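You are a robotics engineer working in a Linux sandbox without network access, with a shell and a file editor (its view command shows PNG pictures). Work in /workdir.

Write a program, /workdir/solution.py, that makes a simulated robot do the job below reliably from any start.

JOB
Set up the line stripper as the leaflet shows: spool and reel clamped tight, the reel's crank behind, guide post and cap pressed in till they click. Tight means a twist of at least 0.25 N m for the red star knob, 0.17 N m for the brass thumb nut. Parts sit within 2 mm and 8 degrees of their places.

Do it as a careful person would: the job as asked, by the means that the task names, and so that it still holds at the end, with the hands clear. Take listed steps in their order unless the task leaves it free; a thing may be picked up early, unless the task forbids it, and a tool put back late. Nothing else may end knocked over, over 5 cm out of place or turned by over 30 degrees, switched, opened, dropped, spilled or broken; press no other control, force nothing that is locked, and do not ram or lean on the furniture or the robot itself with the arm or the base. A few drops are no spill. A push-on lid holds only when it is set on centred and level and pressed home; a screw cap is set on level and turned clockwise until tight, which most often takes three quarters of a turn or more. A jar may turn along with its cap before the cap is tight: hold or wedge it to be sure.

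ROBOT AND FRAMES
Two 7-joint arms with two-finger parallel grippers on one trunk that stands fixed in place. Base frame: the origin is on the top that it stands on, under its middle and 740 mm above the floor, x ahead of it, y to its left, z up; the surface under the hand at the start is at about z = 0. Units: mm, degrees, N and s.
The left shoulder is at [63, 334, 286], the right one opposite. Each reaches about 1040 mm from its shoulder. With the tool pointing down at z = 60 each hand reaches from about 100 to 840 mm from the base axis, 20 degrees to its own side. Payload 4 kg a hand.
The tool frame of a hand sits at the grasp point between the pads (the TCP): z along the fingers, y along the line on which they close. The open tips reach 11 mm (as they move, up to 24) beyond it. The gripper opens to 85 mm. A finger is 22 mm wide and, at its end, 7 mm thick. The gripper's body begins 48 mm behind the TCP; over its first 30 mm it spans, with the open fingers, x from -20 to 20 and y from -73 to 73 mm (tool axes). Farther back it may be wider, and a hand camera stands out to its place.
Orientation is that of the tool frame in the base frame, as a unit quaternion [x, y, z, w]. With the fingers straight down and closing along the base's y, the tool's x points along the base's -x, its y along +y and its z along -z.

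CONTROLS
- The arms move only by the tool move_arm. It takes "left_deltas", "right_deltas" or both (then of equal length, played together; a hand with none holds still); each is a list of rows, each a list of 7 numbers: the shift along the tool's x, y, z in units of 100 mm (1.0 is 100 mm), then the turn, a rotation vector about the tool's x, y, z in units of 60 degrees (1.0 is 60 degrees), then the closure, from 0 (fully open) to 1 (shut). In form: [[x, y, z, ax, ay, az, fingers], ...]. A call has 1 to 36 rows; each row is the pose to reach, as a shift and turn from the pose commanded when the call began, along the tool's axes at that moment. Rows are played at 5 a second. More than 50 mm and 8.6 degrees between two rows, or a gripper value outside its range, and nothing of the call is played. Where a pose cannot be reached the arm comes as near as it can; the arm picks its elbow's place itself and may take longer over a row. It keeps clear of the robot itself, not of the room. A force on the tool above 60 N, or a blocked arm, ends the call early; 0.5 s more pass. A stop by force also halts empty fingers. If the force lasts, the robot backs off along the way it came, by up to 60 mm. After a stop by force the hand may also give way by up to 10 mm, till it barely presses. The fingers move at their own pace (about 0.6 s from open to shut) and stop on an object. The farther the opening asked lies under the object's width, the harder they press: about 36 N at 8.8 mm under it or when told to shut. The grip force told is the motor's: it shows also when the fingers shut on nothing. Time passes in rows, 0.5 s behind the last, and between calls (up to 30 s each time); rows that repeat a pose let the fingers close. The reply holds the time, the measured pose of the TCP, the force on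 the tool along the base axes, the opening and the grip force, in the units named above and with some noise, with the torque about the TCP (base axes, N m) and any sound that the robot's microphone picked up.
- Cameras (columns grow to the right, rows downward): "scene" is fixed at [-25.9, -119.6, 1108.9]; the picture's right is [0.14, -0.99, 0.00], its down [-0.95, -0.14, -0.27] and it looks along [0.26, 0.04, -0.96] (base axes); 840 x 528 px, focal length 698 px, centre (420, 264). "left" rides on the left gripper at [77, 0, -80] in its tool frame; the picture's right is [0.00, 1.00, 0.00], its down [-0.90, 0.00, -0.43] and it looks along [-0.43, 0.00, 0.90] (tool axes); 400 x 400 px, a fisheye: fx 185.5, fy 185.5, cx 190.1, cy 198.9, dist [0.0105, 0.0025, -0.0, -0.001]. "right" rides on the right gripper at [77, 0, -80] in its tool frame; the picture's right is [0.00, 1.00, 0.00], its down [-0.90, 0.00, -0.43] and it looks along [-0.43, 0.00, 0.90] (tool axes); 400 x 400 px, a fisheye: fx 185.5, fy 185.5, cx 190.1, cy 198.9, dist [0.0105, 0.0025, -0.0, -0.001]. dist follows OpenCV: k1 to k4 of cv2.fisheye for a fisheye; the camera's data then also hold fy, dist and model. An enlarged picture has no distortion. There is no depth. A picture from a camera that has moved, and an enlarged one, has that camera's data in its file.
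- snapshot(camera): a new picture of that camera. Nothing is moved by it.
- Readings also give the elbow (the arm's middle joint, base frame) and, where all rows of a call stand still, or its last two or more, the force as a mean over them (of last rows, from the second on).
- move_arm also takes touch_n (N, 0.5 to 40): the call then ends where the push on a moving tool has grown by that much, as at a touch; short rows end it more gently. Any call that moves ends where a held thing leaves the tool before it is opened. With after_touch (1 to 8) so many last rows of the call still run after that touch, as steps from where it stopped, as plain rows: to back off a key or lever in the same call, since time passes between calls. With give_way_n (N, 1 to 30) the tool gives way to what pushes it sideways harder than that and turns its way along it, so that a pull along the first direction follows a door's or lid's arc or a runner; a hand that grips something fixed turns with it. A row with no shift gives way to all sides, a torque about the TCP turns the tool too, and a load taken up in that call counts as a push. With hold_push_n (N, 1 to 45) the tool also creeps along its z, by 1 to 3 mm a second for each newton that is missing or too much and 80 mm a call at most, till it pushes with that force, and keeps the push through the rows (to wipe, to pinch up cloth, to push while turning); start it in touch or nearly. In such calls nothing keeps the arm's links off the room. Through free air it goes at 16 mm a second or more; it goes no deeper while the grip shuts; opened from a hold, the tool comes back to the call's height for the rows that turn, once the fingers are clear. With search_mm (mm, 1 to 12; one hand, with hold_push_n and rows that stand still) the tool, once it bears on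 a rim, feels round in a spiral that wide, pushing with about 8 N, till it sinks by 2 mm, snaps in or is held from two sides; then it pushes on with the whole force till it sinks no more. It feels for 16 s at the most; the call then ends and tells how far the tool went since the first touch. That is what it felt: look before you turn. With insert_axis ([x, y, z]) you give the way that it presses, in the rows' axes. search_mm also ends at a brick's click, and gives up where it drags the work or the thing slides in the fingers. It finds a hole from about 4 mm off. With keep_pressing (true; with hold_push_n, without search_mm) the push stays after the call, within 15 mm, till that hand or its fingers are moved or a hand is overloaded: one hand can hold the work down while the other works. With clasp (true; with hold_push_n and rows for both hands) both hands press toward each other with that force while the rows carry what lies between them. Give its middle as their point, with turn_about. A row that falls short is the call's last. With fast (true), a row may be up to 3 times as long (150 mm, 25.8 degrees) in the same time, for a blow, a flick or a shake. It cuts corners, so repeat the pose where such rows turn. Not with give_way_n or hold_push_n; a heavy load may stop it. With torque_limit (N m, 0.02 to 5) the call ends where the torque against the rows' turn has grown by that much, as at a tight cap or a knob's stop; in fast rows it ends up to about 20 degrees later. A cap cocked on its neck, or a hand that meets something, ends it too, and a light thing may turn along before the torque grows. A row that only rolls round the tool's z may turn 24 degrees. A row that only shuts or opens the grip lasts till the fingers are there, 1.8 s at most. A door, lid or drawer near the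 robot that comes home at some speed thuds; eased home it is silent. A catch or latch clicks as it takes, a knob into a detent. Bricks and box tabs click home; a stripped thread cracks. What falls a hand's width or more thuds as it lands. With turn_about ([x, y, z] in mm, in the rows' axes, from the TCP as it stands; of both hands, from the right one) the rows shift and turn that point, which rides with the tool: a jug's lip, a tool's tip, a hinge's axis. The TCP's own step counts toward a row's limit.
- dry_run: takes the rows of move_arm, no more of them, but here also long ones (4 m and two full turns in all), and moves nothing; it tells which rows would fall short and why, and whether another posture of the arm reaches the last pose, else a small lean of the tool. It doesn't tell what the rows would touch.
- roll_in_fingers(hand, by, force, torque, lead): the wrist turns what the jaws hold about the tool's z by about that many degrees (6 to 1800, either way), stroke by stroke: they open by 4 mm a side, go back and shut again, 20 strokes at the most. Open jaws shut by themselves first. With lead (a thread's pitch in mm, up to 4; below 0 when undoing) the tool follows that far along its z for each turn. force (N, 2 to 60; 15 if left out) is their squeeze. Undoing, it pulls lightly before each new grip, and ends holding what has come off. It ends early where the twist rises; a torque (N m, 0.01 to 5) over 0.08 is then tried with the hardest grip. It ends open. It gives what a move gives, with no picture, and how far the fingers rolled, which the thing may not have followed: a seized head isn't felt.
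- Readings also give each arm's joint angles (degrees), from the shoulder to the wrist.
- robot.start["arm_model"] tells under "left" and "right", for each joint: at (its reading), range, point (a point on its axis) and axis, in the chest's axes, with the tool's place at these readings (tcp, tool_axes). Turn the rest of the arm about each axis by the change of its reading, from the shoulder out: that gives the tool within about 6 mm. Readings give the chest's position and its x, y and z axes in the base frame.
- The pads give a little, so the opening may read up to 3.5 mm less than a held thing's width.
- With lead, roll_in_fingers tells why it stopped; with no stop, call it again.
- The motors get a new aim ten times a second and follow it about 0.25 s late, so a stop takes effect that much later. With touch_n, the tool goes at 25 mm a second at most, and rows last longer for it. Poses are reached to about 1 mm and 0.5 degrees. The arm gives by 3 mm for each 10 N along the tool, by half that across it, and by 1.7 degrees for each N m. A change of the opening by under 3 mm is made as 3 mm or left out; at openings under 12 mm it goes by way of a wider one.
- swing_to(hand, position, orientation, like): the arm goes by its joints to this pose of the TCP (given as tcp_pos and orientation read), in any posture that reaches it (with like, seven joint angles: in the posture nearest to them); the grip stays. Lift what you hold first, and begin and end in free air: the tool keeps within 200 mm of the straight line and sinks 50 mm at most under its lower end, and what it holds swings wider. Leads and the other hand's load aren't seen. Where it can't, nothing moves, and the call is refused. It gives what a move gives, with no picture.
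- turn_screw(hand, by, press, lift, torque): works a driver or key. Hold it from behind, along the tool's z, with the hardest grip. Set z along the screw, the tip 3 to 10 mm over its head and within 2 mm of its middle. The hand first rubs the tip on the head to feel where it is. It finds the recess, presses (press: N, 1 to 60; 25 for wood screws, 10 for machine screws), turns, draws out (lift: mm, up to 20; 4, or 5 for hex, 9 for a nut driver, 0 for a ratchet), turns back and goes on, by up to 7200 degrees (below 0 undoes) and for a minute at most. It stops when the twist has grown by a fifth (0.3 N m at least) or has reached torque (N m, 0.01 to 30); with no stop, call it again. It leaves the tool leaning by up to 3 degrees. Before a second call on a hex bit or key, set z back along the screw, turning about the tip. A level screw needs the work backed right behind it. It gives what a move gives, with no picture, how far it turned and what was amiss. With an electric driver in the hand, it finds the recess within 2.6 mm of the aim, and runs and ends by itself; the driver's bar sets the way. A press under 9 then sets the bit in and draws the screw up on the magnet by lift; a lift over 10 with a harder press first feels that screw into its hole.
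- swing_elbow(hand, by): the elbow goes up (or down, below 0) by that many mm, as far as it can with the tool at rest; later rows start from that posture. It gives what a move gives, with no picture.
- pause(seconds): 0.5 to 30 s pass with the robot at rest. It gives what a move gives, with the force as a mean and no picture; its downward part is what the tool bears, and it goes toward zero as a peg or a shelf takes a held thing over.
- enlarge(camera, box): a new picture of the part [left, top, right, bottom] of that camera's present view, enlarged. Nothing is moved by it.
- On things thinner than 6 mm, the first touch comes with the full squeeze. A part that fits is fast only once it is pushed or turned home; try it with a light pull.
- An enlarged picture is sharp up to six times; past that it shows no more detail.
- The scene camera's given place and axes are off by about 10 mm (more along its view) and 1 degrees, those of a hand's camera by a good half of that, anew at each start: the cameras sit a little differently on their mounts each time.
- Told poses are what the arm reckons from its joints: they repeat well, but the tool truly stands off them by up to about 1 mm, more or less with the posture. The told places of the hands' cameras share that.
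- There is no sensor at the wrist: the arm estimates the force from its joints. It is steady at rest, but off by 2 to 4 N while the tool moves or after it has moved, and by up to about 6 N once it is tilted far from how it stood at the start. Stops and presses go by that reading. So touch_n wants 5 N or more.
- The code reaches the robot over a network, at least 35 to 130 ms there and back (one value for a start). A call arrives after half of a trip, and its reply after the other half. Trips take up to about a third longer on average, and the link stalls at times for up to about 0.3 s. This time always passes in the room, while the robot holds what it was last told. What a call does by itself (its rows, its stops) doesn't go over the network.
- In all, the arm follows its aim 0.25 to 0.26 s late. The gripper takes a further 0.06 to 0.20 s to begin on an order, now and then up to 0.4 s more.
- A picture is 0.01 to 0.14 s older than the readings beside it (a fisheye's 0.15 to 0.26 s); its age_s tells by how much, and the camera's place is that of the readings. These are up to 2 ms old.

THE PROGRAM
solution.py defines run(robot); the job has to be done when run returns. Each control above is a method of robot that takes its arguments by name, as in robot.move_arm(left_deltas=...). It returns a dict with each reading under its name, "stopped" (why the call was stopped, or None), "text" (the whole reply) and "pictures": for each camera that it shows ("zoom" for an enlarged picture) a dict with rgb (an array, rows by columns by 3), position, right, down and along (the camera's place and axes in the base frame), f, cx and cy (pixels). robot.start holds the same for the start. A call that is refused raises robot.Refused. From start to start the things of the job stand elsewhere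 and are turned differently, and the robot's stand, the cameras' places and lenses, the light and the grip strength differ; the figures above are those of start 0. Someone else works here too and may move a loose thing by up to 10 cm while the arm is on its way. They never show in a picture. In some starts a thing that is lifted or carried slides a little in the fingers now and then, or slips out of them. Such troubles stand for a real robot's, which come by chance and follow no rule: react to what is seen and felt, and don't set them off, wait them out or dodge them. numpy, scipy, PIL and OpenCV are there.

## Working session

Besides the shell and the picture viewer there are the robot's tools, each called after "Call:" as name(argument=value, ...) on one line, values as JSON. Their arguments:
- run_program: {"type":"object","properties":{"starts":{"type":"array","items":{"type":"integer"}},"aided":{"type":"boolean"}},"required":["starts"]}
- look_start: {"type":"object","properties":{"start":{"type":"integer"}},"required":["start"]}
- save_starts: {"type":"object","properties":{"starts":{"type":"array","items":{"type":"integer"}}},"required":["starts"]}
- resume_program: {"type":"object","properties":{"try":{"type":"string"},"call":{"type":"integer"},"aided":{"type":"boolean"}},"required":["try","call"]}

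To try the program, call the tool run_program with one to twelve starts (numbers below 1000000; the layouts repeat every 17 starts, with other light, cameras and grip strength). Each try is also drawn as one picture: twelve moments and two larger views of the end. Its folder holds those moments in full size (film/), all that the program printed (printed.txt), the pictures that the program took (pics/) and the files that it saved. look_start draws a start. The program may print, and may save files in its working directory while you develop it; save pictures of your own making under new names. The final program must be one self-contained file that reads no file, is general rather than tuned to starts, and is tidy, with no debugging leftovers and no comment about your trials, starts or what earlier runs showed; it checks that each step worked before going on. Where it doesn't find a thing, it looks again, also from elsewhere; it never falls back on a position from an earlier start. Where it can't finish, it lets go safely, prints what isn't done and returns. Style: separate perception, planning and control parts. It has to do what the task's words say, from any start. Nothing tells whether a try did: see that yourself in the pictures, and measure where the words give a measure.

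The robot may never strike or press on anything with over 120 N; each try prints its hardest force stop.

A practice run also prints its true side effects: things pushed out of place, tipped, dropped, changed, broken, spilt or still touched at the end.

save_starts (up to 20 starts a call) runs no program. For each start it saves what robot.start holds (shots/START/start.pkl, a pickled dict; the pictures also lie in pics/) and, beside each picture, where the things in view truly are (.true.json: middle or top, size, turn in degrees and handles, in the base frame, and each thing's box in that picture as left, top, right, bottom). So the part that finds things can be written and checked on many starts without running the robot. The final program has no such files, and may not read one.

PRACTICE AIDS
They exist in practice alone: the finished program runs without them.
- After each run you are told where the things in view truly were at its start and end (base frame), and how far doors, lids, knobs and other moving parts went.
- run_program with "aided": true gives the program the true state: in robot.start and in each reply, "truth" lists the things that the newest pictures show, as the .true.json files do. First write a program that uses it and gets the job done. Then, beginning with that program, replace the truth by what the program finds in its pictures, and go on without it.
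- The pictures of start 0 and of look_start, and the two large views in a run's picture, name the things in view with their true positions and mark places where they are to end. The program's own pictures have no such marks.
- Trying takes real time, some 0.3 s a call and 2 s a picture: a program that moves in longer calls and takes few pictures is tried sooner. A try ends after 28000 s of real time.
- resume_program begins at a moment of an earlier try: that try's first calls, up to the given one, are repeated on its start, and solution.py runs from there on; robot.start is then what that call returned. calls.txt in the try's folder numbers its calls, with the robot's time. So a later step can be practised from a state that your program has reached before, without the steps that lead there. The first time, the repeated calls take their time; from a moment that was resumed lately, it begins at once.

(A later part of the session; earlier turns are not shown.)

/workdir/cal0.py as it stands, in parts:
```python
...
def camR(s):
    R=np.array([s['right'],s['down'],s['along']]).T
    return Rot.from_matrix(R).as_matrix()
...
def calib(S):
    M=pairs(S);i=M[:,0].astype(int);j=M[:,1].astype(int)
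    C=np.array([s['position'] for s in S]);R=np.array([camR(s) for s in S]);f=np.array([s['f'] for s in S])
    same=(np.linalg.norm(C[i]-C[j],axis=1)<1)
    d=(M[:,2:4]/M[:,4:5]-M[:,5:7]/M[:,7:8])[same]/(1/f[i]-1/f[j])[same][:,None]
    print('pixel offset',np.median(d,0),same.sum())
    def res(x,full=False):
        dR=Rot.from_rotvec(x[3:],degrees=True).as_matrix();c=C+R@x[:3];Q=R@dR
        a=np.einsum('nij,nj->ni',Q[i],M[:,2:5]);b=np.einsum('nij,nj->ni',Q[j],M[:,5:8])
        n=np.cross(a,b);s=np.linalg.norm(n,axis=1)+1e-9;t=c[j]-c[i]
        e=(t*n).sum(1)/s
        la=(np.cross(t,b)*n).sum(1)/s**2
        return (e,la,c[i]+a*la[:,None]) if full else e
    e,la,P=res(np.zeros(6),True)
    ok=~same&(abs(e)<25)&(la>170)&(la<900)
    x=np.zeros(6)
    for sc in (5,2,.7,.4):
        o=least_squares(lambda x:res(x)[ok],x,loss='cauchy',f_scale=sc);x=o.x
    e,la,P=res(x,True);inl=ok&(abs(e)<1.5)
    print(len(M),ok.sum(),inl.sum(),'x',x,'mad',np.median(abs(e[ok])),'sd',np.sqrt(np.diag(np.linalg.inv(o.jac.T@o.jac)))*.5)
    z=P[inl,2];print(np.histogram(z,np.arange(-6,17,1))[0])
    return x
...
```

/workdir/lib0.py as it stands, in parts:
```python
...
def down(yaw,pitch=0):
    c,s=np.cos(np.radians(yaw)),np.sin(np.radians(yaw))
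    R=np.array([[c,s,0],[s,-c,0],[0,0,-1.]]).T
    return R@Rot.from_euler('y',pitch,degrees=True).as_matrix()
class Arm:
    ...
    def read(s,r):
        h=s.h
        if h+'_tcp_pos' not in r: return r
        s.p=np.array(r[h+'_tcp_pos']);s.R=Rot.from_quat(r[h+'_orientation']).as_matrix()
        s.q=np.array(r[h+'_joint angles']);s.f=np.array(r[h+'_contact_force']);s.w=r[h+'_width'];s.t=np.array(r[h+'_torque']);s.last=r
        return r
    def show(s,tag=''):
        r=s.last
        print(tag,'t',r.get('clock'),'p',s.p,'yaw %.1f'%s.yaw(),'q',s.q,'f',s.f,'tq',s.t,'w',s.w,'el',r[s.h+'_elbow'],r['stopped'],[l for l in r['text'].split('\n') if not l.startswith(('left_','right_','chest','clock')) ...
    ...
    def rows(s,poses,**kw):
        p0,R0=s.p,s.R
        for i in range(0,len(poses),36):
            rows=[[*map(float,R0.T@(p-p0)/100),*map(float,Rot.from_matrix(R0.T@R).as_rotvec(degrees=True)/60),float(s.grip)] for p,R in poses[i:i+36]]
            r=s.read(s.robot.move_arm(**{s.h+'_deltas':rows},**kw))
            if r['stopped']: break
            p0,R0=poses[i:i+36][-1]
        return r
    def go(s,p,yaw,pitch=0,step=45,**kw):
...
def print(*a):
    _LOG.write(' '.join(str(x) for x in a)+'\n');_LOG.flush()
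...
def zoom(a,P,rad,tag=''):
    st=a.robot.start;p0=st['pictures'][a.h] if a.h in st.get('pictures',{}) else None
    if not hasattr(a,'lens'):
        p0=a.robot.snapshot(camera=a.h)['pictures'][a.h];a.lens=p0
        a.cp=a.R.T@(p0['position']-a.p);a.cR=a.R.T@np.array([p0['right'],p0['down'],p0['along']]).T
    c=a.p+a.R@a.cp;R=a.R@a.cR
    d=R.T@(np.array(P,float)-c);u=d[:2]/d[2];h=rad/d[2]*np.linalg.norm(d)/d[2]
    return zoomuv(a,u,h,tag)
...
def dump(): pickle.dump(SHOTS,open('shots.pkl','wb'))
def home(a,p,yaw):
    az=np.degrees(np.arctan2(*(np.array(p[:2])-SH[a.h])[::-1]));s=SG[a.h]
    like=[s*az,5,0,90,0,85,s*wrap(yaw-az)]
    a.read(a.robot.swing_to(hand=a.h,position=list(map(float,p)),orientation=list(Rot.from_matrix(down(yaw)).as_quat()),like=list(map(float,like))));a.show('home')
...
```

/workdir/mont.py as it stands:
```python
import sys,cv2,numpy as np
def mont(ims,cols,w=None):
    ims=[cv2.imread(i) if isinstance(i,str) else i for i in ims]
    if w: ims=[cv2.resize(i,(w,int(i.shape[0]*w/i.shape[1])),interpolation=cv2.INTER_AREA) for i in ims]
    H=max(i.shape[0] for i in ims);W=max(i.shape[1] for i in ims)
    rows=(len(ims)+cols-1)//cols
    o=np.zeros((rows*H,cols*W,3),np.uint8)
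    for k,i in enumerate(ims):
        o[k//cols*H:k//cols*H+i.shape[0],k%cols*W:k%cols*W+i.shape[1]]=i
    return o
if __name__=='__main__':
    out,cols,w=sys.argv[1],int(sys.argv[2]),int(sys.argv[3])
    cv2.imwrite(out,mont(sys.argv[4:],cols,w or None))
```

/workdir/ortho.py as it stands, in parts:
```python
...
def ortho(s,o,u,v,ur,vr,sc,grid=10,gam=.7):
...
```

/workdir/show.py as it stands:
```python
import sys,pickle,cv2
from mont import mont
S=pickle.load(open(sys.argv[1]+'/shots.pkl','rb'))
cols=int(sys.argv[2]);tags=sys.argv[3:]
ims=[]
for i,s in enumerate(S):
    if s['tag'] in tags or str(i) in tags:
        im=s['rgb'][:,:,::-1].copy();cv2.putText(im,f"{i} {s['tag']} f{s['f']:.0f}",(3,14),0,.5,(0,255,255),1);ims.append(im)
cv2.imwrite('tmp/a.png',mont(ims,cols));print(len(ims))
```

View /workdir/tmp/a.png

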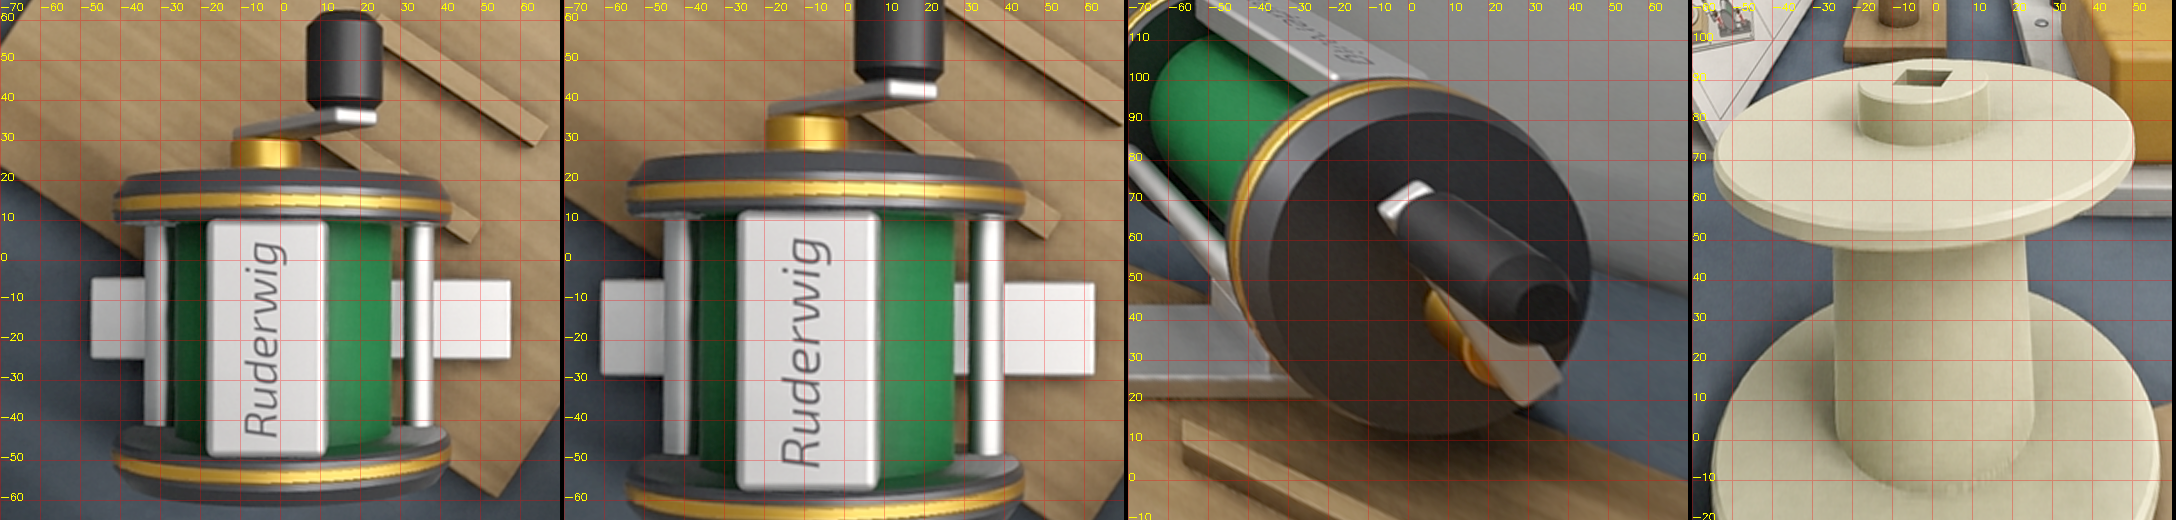

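```bash
cd /workdir
cat > m.py <<'EOF'
from ortho import *
ims=[]
for i in (0,1,2,4,6,7,10,11,12,13,14,15):
    s=pickle.load(open(f'shots/{i}/start.pkl','rb'))['pictures']['scene'];s['C']=s['position'];s['R']=np.array([s['right'],s['down'],s['along']]).T
    im=ortho(s,[0,0,0],[0,-1,0],[1,0,0],(-900,1000),(-200,850),.26,grid=100);cv2.putText(im,str(i),(230,260),0,.7,(0,255,0),2);ims.append(im)
cv2.imwrite('tmp/a.png',mont(ims,4))
for i in range(17):
    d=pickle.load(open(f'shots/{i}/start.pkl','rb'));print(i,*[np.array(d[k]).round().astype(int) for k in('left_tcp_pos','left_joint angles','right_tcp_pos','right_joint angles','right_elbow')])
EOF
python3 m.py
```

```text
0 [364  92 393] [ 34  10  -4  80   1  90 141] [ 464 -283  342] [-40  30 -77  84  29  89 145] [ 211 -470  653]
1 [364 281 328] [ -51   43 -113  101   40   97  117] [456 -59 384] [ 29  24  -9  63   4  94 143] [ 209 -253  672]
2 [366  86 407] [ 24  12 -19  76   4  93 138] [ 358 -289  402] [110 -28  66  92  25  99 137] [ 135 -505  661]
3 [538  77 328] [ 17  34 -23  57  13  90 144] [ 316 -204  401] [ 40  -4  12  93   1  91 153] [  40 -354  705]
4 [459 -30 406] [ 45  34   8  42  -4 105 140] [ 408 -498  396] [   3   10   37   80   -6   91 -147] [ 141 -332  699]
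5 [335 170 384] [ 26   0  -4  92   0  87 150] [371 -59 344] [ 32  14 -11  83   3  83 136] [ 151 -279  694]
6 [402 223 354] [-38  19 -76  89  19  86 142] [ 440 -132  338] [  0  20 -40  81  13  83 140] [ 204 -337  681]
7 [369 -70 358] [ 61  27  16  62  -7  92 133] [ 378 -516  339] [  -2    8   33   93   -5   80 -144] [ 124 -339  702]
8 [367  84 425] [ 38  11   0  72   0  96 141] [ 327 -186  423] [ 28  -1   0  87   0  95 152] [  54 -339  706]
9 [370 -70 388] [ 60  28  16  56  -7  97 133] [ 408 -537  380] [   0   14   41   80   -9   89 -139] [ 165 -337  693]
10 [312 210 415] [ 24  -5  -1  91   0  94 155] [365 -91 385] [ 24  11 -17  81   3  89 139] [ 133 -303  699]
11 [397 230 329] [-40  18 -73  94  17  80 145] [ 419 -190  373] [-23  18 -62  82  16  89 142] [ 174 -388  687]
12 [538 -81 296] [ 38  50 -11  32   8  98 136] [ 389 -491  364] [   2    7   33   89   -4   85 -149] [ 118 -334  703]
13 [454 -71 366] [ 44  37  -3  43   2 100 134] [ 412 -474  353] [  18   11   51   89   -9   84 -147] [ 145 -310  698]
14 [365  90 395] [ 35  10  -4  79   1  91 141] [ 462 -285  341] [-34  21 -58  84  18  84 156] [ 179 -419  679]
15 [543 -10 347] [ 30  43 -17  37  11 101 140] [ 414 -518  353] [   0   13   37   85   -8   84 -143] [ 159 -336  695]
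16 [363  98 366] [ 21  10 -20  85   4  85 139] [ 405 -218  380] [-36  20 -76  84  19  91 142] [ 163 -418  684]
```

View /workdir/tmp/a.png

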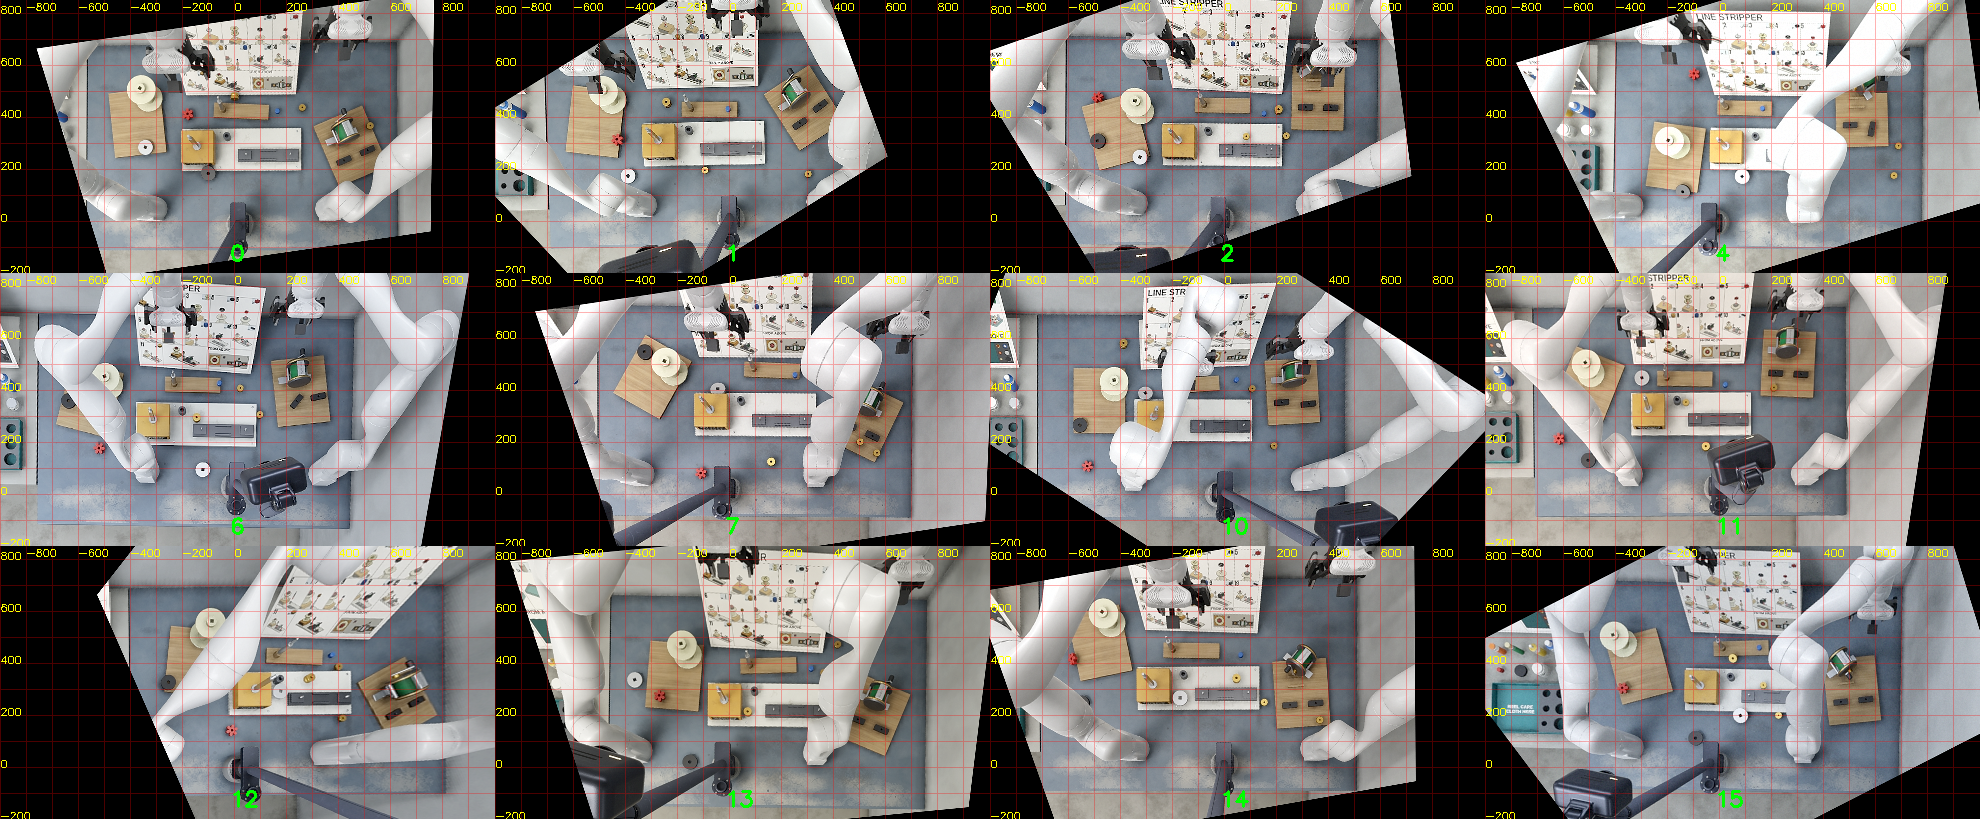

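```bash
cd /workdir; cat > t.py <<'EOF'
def run(robot):
    L,R=Arm(robot,'left'),Arm(robot,'right')
    try:
        home(R,[380,-330,380],150)
        L.go([350,150,330],0);L.show()
        R.go([350,-250,400],-90);R.go([350,-170,420],-90,-64.5);R.read(robot.pause(seconds=.5));R.show()
        for yaw,g in ((0,0),(90,0),(90,.7),(-90,.7)):
            L.grip=g;L.go([350,150,330],yaw);L.read(robot.pause(seconds=1));L.show()
            zoom(R,[350,150,480],200,'hand');zoom(R,[350,150,390],100,'hand')
    finally: dump()
EOF
cat lib0.py t.py > solution.py
```

```text
(no output)
```

Call:
run_program(starts=[2], aided=true)

```text
start 2: the program ran to its end; ended at 39 s after 22 calls; force stops 0; side effects: none; picture: runs/005_start2/film.png
truly, at the start (base frame, mm): silver drive plate middle [232.0, 308.0, 15.0], turned -18.0 degrees; cream take-up spool middle [412.0, 307.0, 48.0], turned -13.0 degrees; black clamp disc middle [292.0, 468.0, 15.0], turned -21.0 degrees; brass guide roller middle [418.0, -214.0, 10.0], turned 42.0 degrees; small braid reel middle [568.0, -356.0, 59.0], turned 123.0 degrees; black foot clamp middle [429.0, -317.0, 15.0], turned -91.0 degrees; black foot clamp middle [428.0, -413.0, 15.0], turned -91.0 degrees; red star knob middle [457.0, 471.0, 10.0], turned 47.0 degrees; steel guide post middle [435.0, 70.0, 65.0], turned -90.0 degrees; blue roller cap middle [406.0, -160.0, 8.0], turned -58.0 degrees; brass thumb nut middle [320.0, -245.0, 7.0], turned -13.0 degrees; brass thumb nut middle [313.0, -93.0, 19.0], turned -124.0 degrees; leaflet middle [588.0, -22.0, 133.0], turned -93.0 degrees; parts board middle [435.0, 0.0, 15.0], turned -90.0 degrees; parts board middle [470.0, -366.0, 8.0], turned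 -91.0 degrees
truly, at the end (base frame, mm): silver drive plate middle [232.0, 308.0, 15.0], turned -18.0 degrees; cream take-up spool middle [412.0, 307.0, 48.0], turned -13.0 degrees; black clamp disc middle [292.0, 468.0, 15.0], turned -21.0 degrees; brass guide roller middle [418.0, -214.0, 10.0], turned 42.0 degrees; small braid reel middle [568.0, -356.0, 59.0], turned 123.0 degrees; black foot clamp middle [429.0, -317.0, 15.0], turned -91.0 degrees; black foot clamp middle [428.0, -413.0, 15.0], turned -91.0 degrees; red star knob middle [457.0, 471.0, 10.0], turned 47.0 degrees; steel guide post middle [435.0, 70.0, 65.0], turned -90.0 degrees; blue roller cap middle [406.0, -160.0, 8.0], turned -58.0 degrees; brass thumb nut middle [320.0, -245.0, 7.0], turned -13.0 degrees; brass thumb nut middle [313.0, -93.0, 19.0], turned -124.0 degrees; parts board middle [435.0, 0.0, 15.0], turned -90.0 degrees; leaflet middle [588.0, -22.0, 133.0], turned -93.0 degrees; parts board middle [331.0, 404.0, 5.0], turned -74.0 degrees
```

```bash
cd /workdir; cat > m.py <<'EOF'
from ortho import *
from cal0 import camR,Rot
S=pickle.load(open('runs/005_start2/shots.pkl','rb'))
x=np.array([-1.4,-.4,-5.5,.06,-.55,.18])
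for s in S:
    R=camR(s);s['C']=s['position']+R@x[:3];s['R']=R@Rot.from_rotvec(x[3:],degrees=True).as_matrix()
o=[350,150,330]
ims=[ortho(S[0],o,[1,0,0],[0,0,1],(-80,130),(-30,360),1.5),*[ortho(S[i],o,[1,0,0],[0,0,1],r,(-30,160),3) for i,r in ((1,(-50,110)),(3,(-80,80)),(5,(-80,80)),(7,(-80,80)))]]
H=max(i.shape[0] for i in ims)
cv2.imwrite('tmp/a.png',np.hstack([np.pad(i,((0,H-i.shape[0]),(0,4),(0,0))) for i in ims]));print(S[0]['C'])
EOF
python3 m.py; grep -o ' w [0-9.]*' runs/005_start2/log.txt
```

```text
[ 349.97 -280.01  384.21]
 w 85.2
 w 85.2
 w 85.2
 w 85.2
 w 85.2
 w 25.2
 w 25.2
```

View /workdir/tmp/a.png

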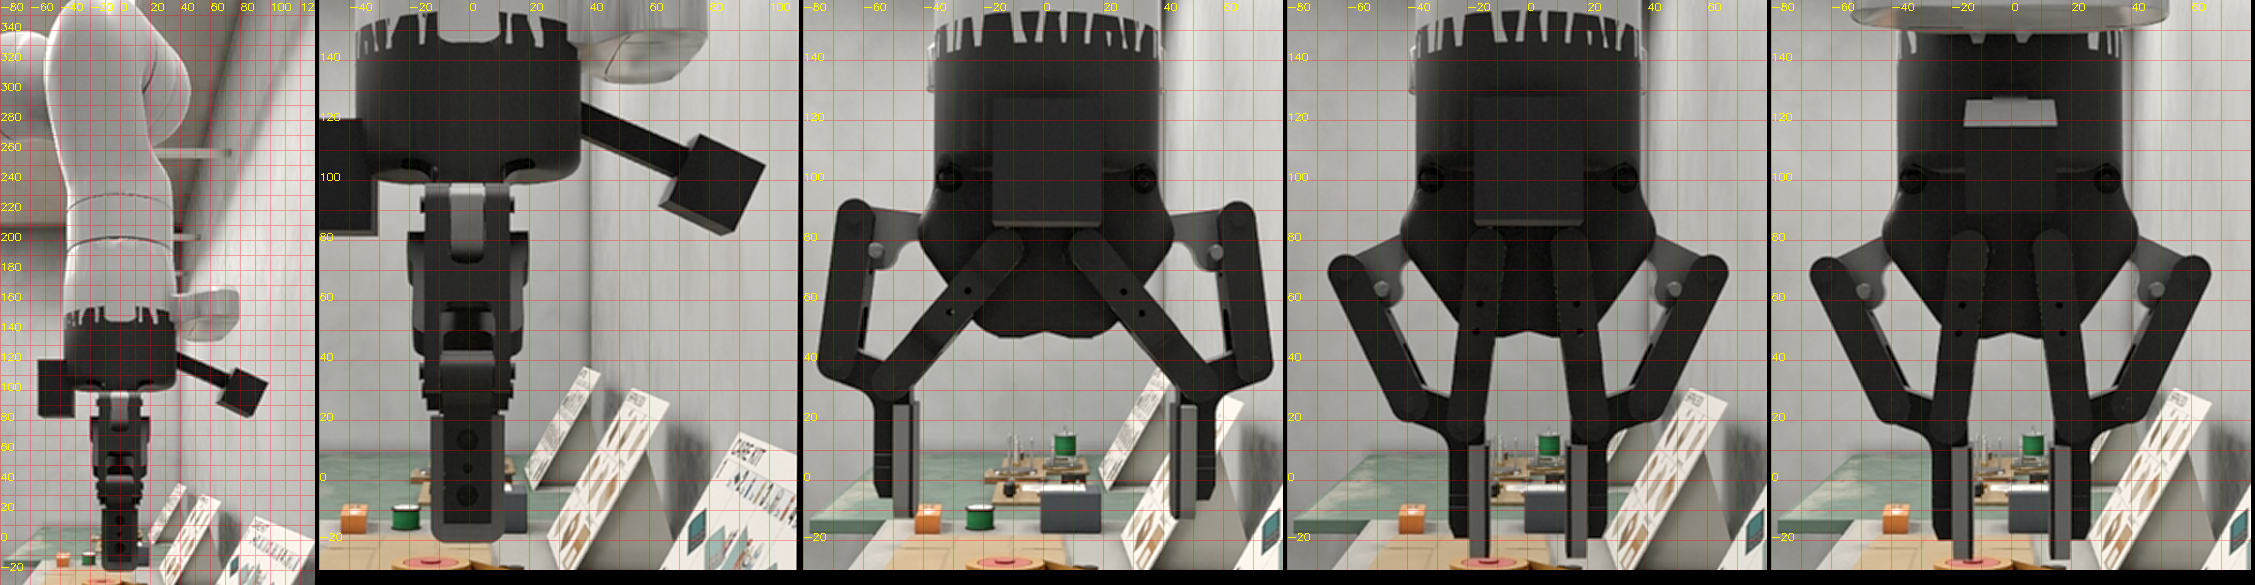

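```bash
cd /workdir
cat >> lib0.py <<'EOF'
np.set_printoptions(precision=2,suppress=True,linewidth=200)
def sh(a,tag=''):
    r=a.last
    print(tag,'t',r.get('clock'),a.p,'yaw %.1f'%a.yaw(),'f',a.f,'tq',a.t,'w',a.w,r[a.h+'_gripper_force'],r['stopped'],[l for l in r['text'].split('\n') if not l.startswith(('left_','right_','chest','clock','left joints','right joints','stops so'))])
def tip(w): return np.sqrt(57.5**2-(w/2-5.7)**2)-33
def grip(a,w):
    a.grip=float(np.clip(1-w/85,0,1));a.read(a.robot.move_arm(**{a.h+'_deltas':[[0,0,0,0,0,0,a.grip]]}))
def still(a,n=1,**kw): return a.read(a.robot.move_arm(**{a.h+'_deltas':[[0,0,0,0,0,0,a.grip]]*n},**kw))
Z=np.array([0,0,1.])
def at(P,yaw,pitch,g): return np.array(P,float)-down(yaw,pitch)@np.array(g,float)
def pick(a,P,yaw,pitch,w,g,H=260):
    p=at(P,yaw,pitch,g);a.grip=1-(w+12)/85
    a.go([*p[:2],H],yaw,pitch);a.go(p+Z*25,yaw,pitch);a.go(p,yaw,pitch,touch_n=10);sh(a,'down');grip(a,0);sh(a,'grip')
    a.go([*p[:2],H],yaw,pitch,step=25);sh(a,'lift')
def over(a,P,yaw,pitch,g,H=260,look=True):
    p=at(P,yaw,pitch,g);a.go([*p[:2],H],yaw,pitch);a.go(p+Z*10,yaw,pitch);a.go(p,yaw,pitch);sh(a,'over %s'%p)
    if look: zoom(a,P,45,'over')
def search(a,push,mm=4):
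    still(a,2,hold_push_n=push,search_mm=mm,insert_axis=list(map(float,a.R.T@-Z)));sh(a,'search')
def leave(a,w,pitch=0,H=260):
    grip(a,w);sh(a,'open');a.go([*a.p[:2],H],a.yaw(),pitch)
EOF
cat > t.py <<'EOF'
def run(robot):
    L,R=Arm(robot,'left'),Arm(robot,'right')
    try:
        L.go([400,330,330],0)
        g=[5,0,19]
        pick(L,[232,308,15],-18,-30,56,g);zoom(L,L.p+L.R@g,45,'held')
        over(L,[285,155,179],0,-30,g)
        L.go(at([285,155,66],0,-30,g),0,-30,touch_n=8);sh(L,'slide %s'%at([285,155,66],0,-30,g));zoom(L,L.p+L.R@g,45,'held')
        if L.p[2]>100:
            search(L,10);zoom(L,L.p+L.R@g,45,'held')
        leave(L,70,-30)
        # spool
        ax=np.array([2.5,-6,39.5]);ax/=np.linalg.norm(ax);top=np.array([414.5,301,87.7])
        Rt=Rot.from_rotvec(np.cross(Z,ax)).as_matrix()@down(-13);p=top+ax*(tip(33)-10);L.grip=1-48/85
        L.go([*p[:2],200],-13);L.rows([(p+ax*60,Rot.from_rotvec(np.cross(Z,ax)/2).as_matrix()@down(-13)),(p+ax*25,Rt)]);L.rows([(p,Rt)],touch_n=10);sh(L,'down');grip(L,0);sh(L,'grip')
        L.rows([(p+Z*30,Rt)]);L.go([*p[:2],290],0);g=[0,0,tip(33)-10+80];zoom(L,L.p+L.R@[0,0,20],70,'held')
        over(L,[285,155,174],0,0,g,290)
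        L.go(at([285,155,70],0,0,g),0,0,touch_n=8);sh(L,'slide %s'%at([285,155,71],0,0,g))
        if L.p[2]>175: search(L,10)
        zoom(L,L.p+L.R@[0,0,20],70,'held');leave(L,48)
        g=[0,0,tip(56)-3.5]
        pick(L,[292,468,15],0,0,56,g);over(L,[285,155,179],0,0,g);search(L,10);zoom(L,L.p+L.R@g,45,'held');leave(L,70)
        g=[0,0,tip(40)-5]
        pick(L,[457,471,12],47,0,40,g);over(L,[285,155,183],0,0,g);search(L,8);zoom(L,L.p+L.R@g,45,'held')
        L.read(robot.roll_in_fingers(hand='left',by=720,lead=1.5,torque=.35));sh(L,'roll');zoom(L,L.p+L.R@g,45,'held')
    finally: dump()
EOF
cat lib0.py t.py > solution.py
```

```text
(no output)
```

Call:
run_program(starts=[2], aided=true)

```text
start 2: the program ran to its end; ended at 164 s after 58 calls; force stops 0; side effects: none; picture: runs/006_start2/film.png
truly, at the start (base frame, mm): silver drive plate middle [232.0, 308.0, 15.0], turned -18.0 degrees; cream take-up spool middle [412.0, 307.0, 48.0], turned -13.0 degrees; black clamp disc middle [292.0, 468.0, 15.0], turned -21.0 degrees; brass guide roller middle [418.0, -214.0, 10.0], turned 42.0 degrees; small braid reel middle [568.0, -356.0, 59.0], turned 123.0 degrees; black foot clamp middle [429.0, -317.0, 15.0], turned -91.0 degrees; black foot clamp middle [428.0, -413.0, 15.0], turned -91.0 degrees; red star knob middle [457.0, 471.0, 10.0], turned 47.0 degrees; steel guide post middle [435.0, 70.0, 65.0], turned -90.0 degrees; blue roller cap middle [406.0, -160.0, 8.0], turned -58.0 degrees; brass thumb nut middle [320.0, -245.0, 7.0], turned -13.0 degrees; brass thumb nut middle [313.0, -93.0, 19.0], turned -124.0 degrees; leaflet middle [588.0, -22.0, 133.0], turned -93.0 degrees; parts board middle [435.0, 0.0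, 15.0], turned -90.0 degrees; parts board middle [470.0, -366.0, 8.0], turned -91.0 degrees
truly, at the end (base frame, mm): silver drive plate middle [285.0, 155.0, 65.0], turned 0.0 degrees; cream take-up spool middle [573.0, 249.0, 40.0], turned -104.0 degrees; black clamp disc middle [285.0, 155.0, 154.0], turned -17.0 degrees; brass guide roller middle [418.0, -214.0, 10.0], turned 42.0 degrees; small braid reel middle [568.0, -356.0, 59.0], turned 123.0 degrees; black foot clamp middle [429.0, -317.0, 15.0], turned -91.0 degrees; black foot clamp middle [428.0, -413.0, 15.0], turned -91.0 degrees; red star knob middle [285.0, 155.0, 174.0], turned -2.0 degrees; steel guide post middle [435.0, 70.0, 65.0], turned -90.0 degrees; blue roller cap middle [406.0, -160.0, 8.0], turned -58.0 degrees; brass thumb nut middle [320.0, -245.0, 7.0], turned -13.0 degrees; brass thumb nut middle [313.0, -93.0, 19.0], turned -124.0 degrees; parts board middle [435.0, 0.0, 15.0], turned -90.0 degrees; parts board middle [332.0, 403.0, 5.0], turned -75.0 degrees; leaflet middle [588.0, -24.0, 133.0], turned -92.0 degrees; parts board middle [470.0, -366.0, 8.0], turned -91.0 degrees
```

```bash
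cd /workdir; d=$(ls -d runs/* | tail -1); cat $d/log.txt; python3 show.py $d 5 held over
```

```text
down t 10.0 [236.5 306.8  34.1] yaw -18.2 f [-0.1  0.7 -0.2] tq [-0.06 -0.13  0.01] w 68.4 0.1 None []
grip t 11.7 [236.8 306.3  34.5] yaw -18.1 f [ 0.2  0.6 -0.4] tq [-0.06 -0.16 -0.04] w 55.9 38.6 None []
lift t 14.3 [236.1 306.3 260.5] yaw -18.3 f [ 1.  -1.7 -1.8] tq [ 0.19  0.14 -0.18] w 55.9 38.8 None []
over [290.17 155.   197.95] t 17.8 [290.  155.1 197.2] yaw 0.4 f [ 1.5  1.1 -0.3] tq [-0.06  0.24  0.12] w 55.9 38.6 None []
slide [290.17 155.    84.95] t 22.9 [290.4 155.3  85.1] yaw 0.0 f [-0.3 -0.1 -0.9] tq [ 0.15 -0.13 -0.28] w 55.9 39.2 None []
open t 23.9 [290.4 155.3  85.3] yaw 0.0 f [-0.5 -0.1 -0.2] tq [ 0.13 -0.12 -0.28] w 70.3 0.0 None []
down t 31.2 [414.7 299.2 100.6] yaw -13.4 f [ 0.7 -1.2  0.1] tq [-0.09  0.13 -0.01] w 48.4 0.1 None []
grip t 33.0 [414.9 298.6 101.4] yaw -13.4 f [ 0.7 -1.5  2.4] tq [0.21 0.01 0.13] w 34.0 39.0 None []
over [285.   155.   267.48] t 38.9 [284.9 155.1 267.9] yaw 0.2 f [ 0.7 -0.9  0.5] tq [-0.1  -0.07 -0.14] w 0.0 28.5 None []
slide [285.   155.   164.48] t 42.9 [285.4 154.9 195.2] yaw -0.3 f [ 0.3 -1.3  1.4] tq [-0.14 -0.14 -0.15] w 0.0 28.2 stopped in row 3 (left hand): the force on the tool changed by as much as was asked; the commanded pose now lies on the row's line, as far along as the tool got ["stopped in row 3 (left hand): the force on the tool changed by as much as was asked; the commanded pose now lies on the row's line, as far along as the tool got"]
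search t 59.9 [285.6 152.8 195.3] yaw -0.2 f [3.6 0.3 6.8] tq [ 0.08 -0.08 -0.23] w 0.0 28.3 None ['the left tool went since the first touch: [0.3, -2.2, 0.0]']
open t 61.6 [285.4 152.9 195.3] yaw -0.2 f [ 0.6 -0.9  0.3] tq [ 0.15  0.03 -0.2 ] w 48.4 0.0 None []
down t 68.8 [291.8 467.1  31.5] yaw 0.0 f [-0.3  0.  -0.2] tq [-0.07 -0.06 -0.06] w 68.4 0.2 None []
grip t 70.5 [291.8 466.9  31.8] yaw 0.0 f [-0.2 -0.2 -0.2] tq [-0.12 -0.16  0.07] w 55.9 39.0 None []
lift t 73.8 [291.3 468.2 258.8] yaw 0.1 f [-0.9 -0.3  1.1] tq [ 0.08 -0.26 -0.04] w 55.6 37.5 None []
over [285.  155.  195.5] t 79.0 [286.3 155.6 195.3] yaw 0.1 f [-1.   0.5  0.1] tq [-0.2  -0.22 -0.09] w 55.6 37.7 None []
search t 88.2 [284.4 154.5 170.8] yaw -0.5 f [-2.   0.4  0.8] tq [-0.07 -0.34 -0.22] w 55.6 37.5 stopped in row 2 (left hand): it sank and bears again, or is held from two sides; the commanded pose is now the measured one ['the left tool went since the first touch: [-0.9, -0.5, -0.2]', 'stopped in row 2 (left hand): it sank and bears again, or is held from two sides; the commanded pose is now the measured one']
open t 89.3 [284.4 154.5 170.8] yaw -0.5 f [-1.7 -0.3  0. ] tq [-0.06 -0.36 -0.23] w 70.0 0.0 None []
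down t 95.8 [456.7 471.9  31. ] yaw 47.3 f [1.3 0.  5.1] tq [ 0.02  0.01 -0.19] w 52.4 0.6 None []
grip t 97.3 [457.7 472.9  33. ] yaw 47.1 f [0.7 1.  7.2] tq [ 0.1   0.19 -0.14] w 40.4 38.9 None []
lift t 100.0 [455. 470. 257.] yaw 47.0 f [ 0.1 -0.9 -0.9] tq [ 0.1   0.   -0.19] w 40.4 37.6 None []
over [285.   155.   200.69] t 104.2 [285.8 155.  202.9] yaw 0.2 f [ 1.1 -0.7  4. ] tq [ 0.24 -0.27  0.06] w 40.0 37.5 None []
search t 112.9 [282.8 155.2 200.3] yaw -1.1 f [0.3 0.3 1. ] tq [-0.09 -0.1  -0.08] w 39.6 36.6 stopped in row 2 (left hand): it sank and bears again, or is held from two sides; the commanded pose is now the measured one ['the left tool went since the first touch: [-2.9, 0.3, -2.5]', 'stopped in row 2 (left hand): it sank and bears again, or is held from two sides; the commanded pose is now the measured one']
roll t 164.1 [285.  155.1 196.8] yaw 178.6 f [-0.2 -0.1  1. ] tq [-0.02 -0.12 -0.04] w 58.3 0.1 None ['fingers rolled: 720.0', 'strokes: 5']
11
```

View /workdir/tmp/a.png

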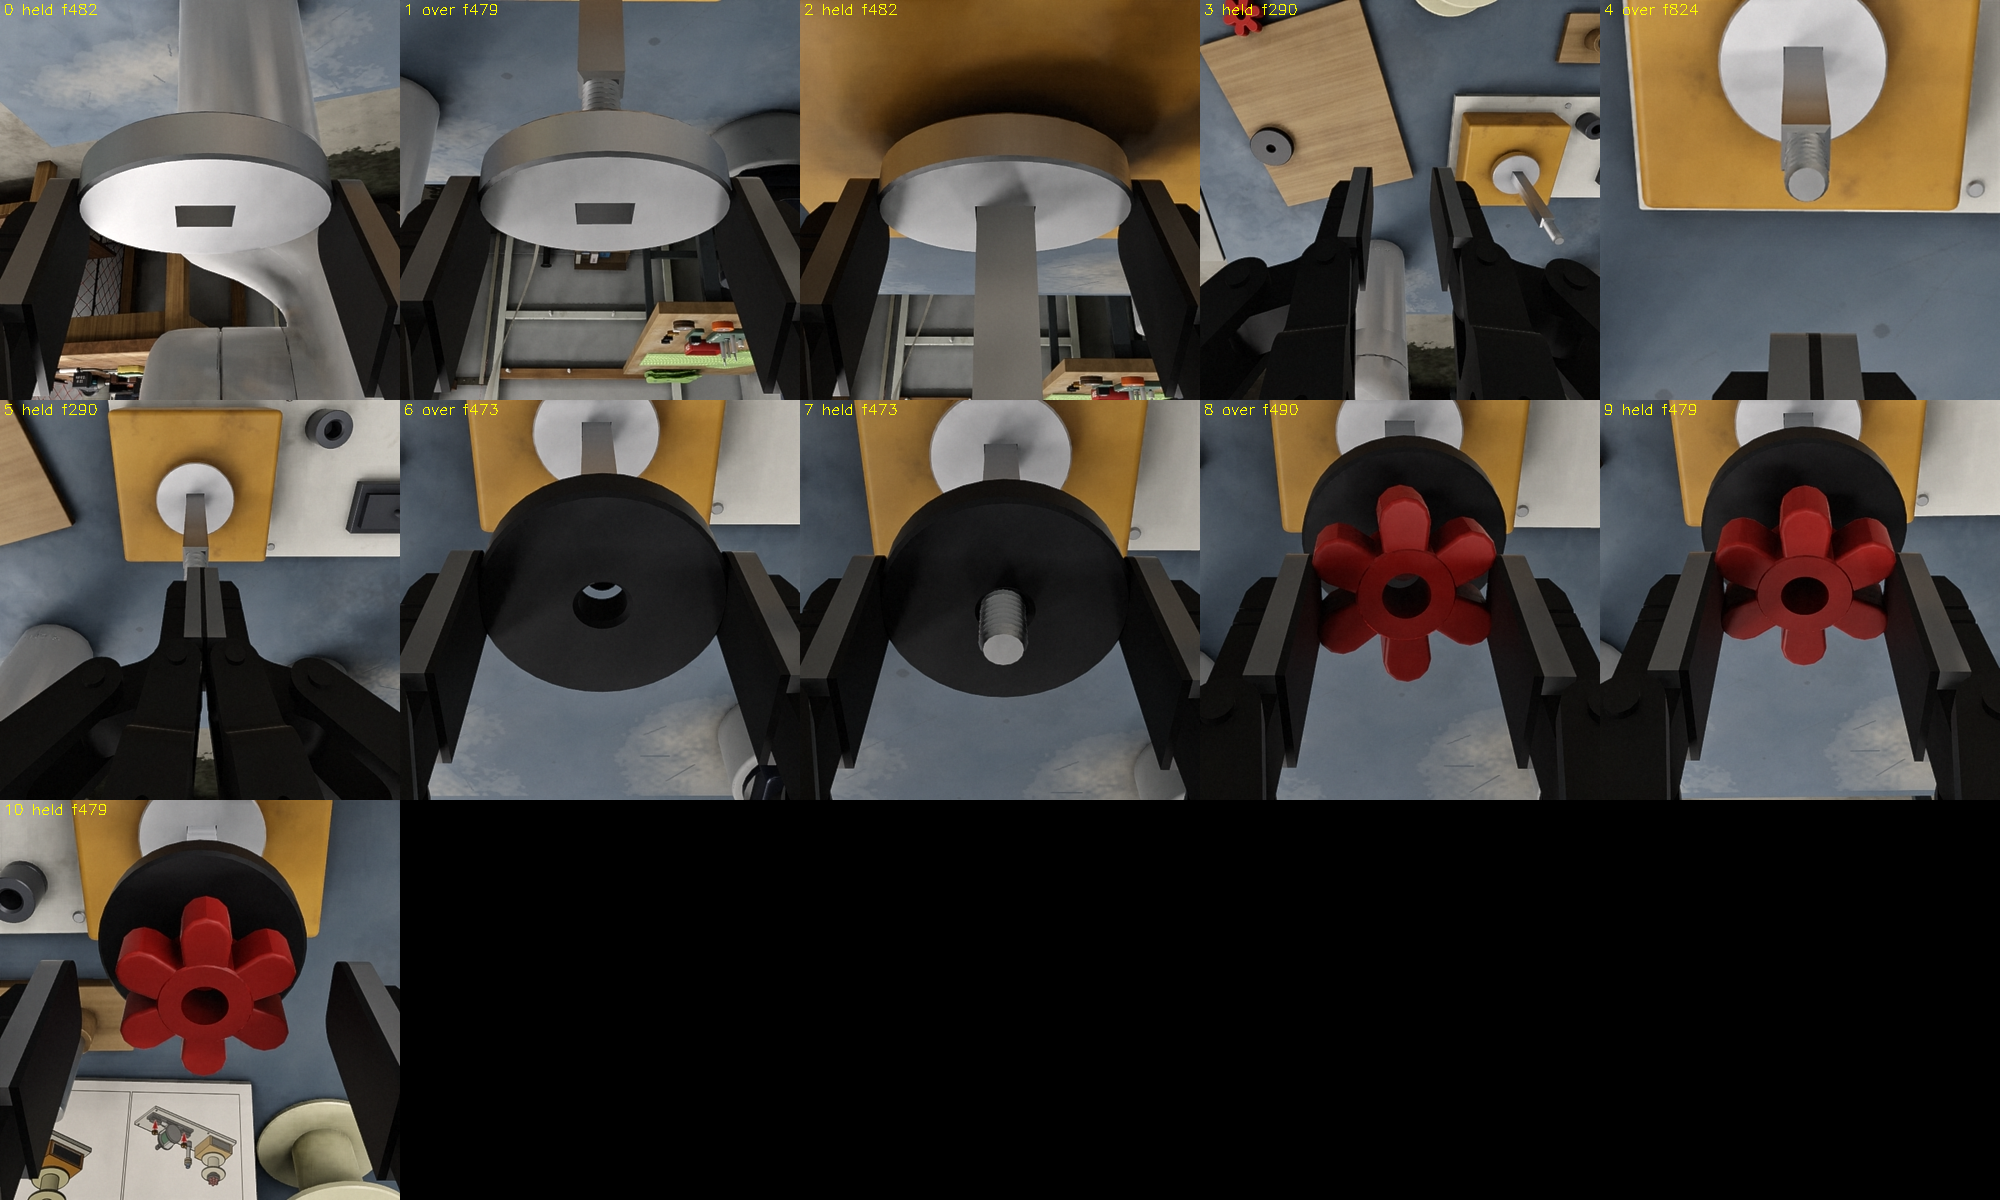

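```bash
cd /workdir; sed -n 14,28p runs/006_start2/calls.txt | tr '\n' ';'; cat > t.py <<'EOF'
def run(robot):
    L,R=Arm(robot,'left'),Arm(robot,'right')
    try:
        sh(L,'start');zoom(L,L.p+L.R@[0,0,20],70,'held')
        p=L.p.copy()
        L.rows([(p+Z*30,L.R)]);sh(L,'30');zoom(L,L.p+L.R@[0,0,20],70,'held')
        L.go([*p[:2],290],0,step=20);sh(L,'up');g=[0,0,tip(33)-10+80];zoom(L,L.p+L.R@[0,0,20],70,'held')
        if L.last['stopped']: return
        over(L,[285,155,174],0,0,g,290)
        L.go(at([285,155,69],0,0,g),0,0,touch_n=8);sh(L,'slide %s'%at([285,155,70],0,0,g))
        if L.p[2]>175: search(L,10)
        zoom(L,L.p+L.R@[0,0,20],70,'held');leave(L,48)
    finally: dump()
EOF
cat lib0.py t.py > solution.py
```

```text
14 23.0 s enlarge;15 23.9 s move_arm;16 25.5 s move_arm;17 27.8 s move_arm;18 29.6 s move_arm;19 31.2 s move_arm;20 33.0 s move_arm;21 33.9 s move_arm;22 35.5 s move_arm;23 35.6 s enlarge;24 37.3 s move_arm;25 38.1 s move_arm;26 38.9 s move_arm;27 39.0 s enlarge;28 42.9 s move_arm;
```

Call:
resume_program(try="006_start2", call=20, aided=true)

```text
start 2: the program ran to its end; ended at 37 s after 6 calls; force stops 0; side effects: none; picture: runs/007_start2/film.png
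truly, at the start (base frame, mm): silver drive plate middle [232.0, 308.0, 15.0], turned -18.0 degrees; cream take-up spool middle [412.0, 307.0, 48.0], turned -13.0 degrees; black clamp disc middle [292.0, 468.0, 15.0], turned -21.0 degrees; brass guide roller middle [418.0, -214.0, 10.0], turned 42.0 degrees; small braid reel middle [568.0, -356.0, 59.0], turned 123.0 degrees; black foot clamp middle [429.0, -317.0, 15.0], turned -91.0 degrees; black foot clamp middle [428.0, -413.0, 15.0], turned -91.0 degrees; red star knob middle [457.0, 471.0, 10.0], turned 47.0 degrees; steel guide post middle [435.0, 70.0, 65.0], turned -90.0 degrees; blue roller cap middle [406.0, -160.0, 8.0], turned -58.0 degrees; brass thumb nut middle [320.0, -245.0, 7.0], turned -13.0 degrees; brass thumb nut middle [313.0, -93.0, 19.0], turned -124.0 degrees; leaflet middle [588.0, -22.0, 133.0], turned -93.0 degrees; parts board middle [435.0, 0.0, 15.0], turned -90.0 degrees; parts board middle [470.0, -366.0, 8.0], turned -91.0 degrees
truly, at the end (base frame, mm): silver drive plate middle [285.0, 155.0, 65.0], turned 0.0 degrees; cream take-up spool middle [485.0, 240.0, 40.0], turned -72.0 degrees; black clamp disc middle [292.0, 468.0, 15.0], turned -21.0 degrees; brass guide roller middle [418.0, -214.0, 10.0], turned 42.0 degrees; small braid reel middle [568.0, -356.0, 59.0], turned 123.0 degrees; black foot clamp middle [429.0, -317.0, 15.0], turned -91.0 degrees; black foot clamp middle [428.0, -413.0, 15.0], turned -91.0 degrees; red star knob middle [457.0, 471.0, 10.0], turned 47.0 degrees; steel guide post middle [435.0, 70.0, 65.0], turned -90.0 degrees; blue roller cap middle [406.0, -160.0, 8.0], turned -58.0 degrees; brass thumb nut middle [320.0, -245.0, 7.0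], turned -13.0 degrees; brass thumb nut middle [313.0, -93.0, 19.0], turned -124.0 degrees; parts board middle [331.0, 405.0, 5.0], turned -74.0 degrees; parts board middle [435.0, 0.0, 15.0], turned -90.0 degrees; leaflet middle [588.0, -24.0, 133.0], turned -93.0 degrees; parts board middle [470.0, -366.0, 8.0], turned -91.0 degrees
```

```bash
cd /workdir; d=$(ls -d runs/* | tail -1); echo $d; cut -c1-260 $d/log.txt; wc -l $d/calls.txt; python3 show.py $d 5 held over
```

```text
runs/007_start2
start t 33.0 [414.9 298.6 101.3] yaw -13.5 f [ 0.7 -1.5  2.4] tq [0.21 0.01 0.13] w 34.0 38.5 None []
30 t 34.1 [415.  298.5 130.4] yaw -13.4 f [ 0.9 -0.3 -1.6] tq [-0.05 -0.01 -0.09] w 34.0 39.1 None []
up t 36.5 [414.8 298.8 290.3] yaw -0.1 f [ 0.6 -0.6 -1. ] tq [-0.04  0.   -0.1 ] w 9.6 2.7 stopped in row 8 (left hand): the held thing left the tool; the commanded pose is now the measured one ['heard: thud', 'stopped in row 8 (left hand): the held thing left
26 runs/007_start2/calls.txt
3
```

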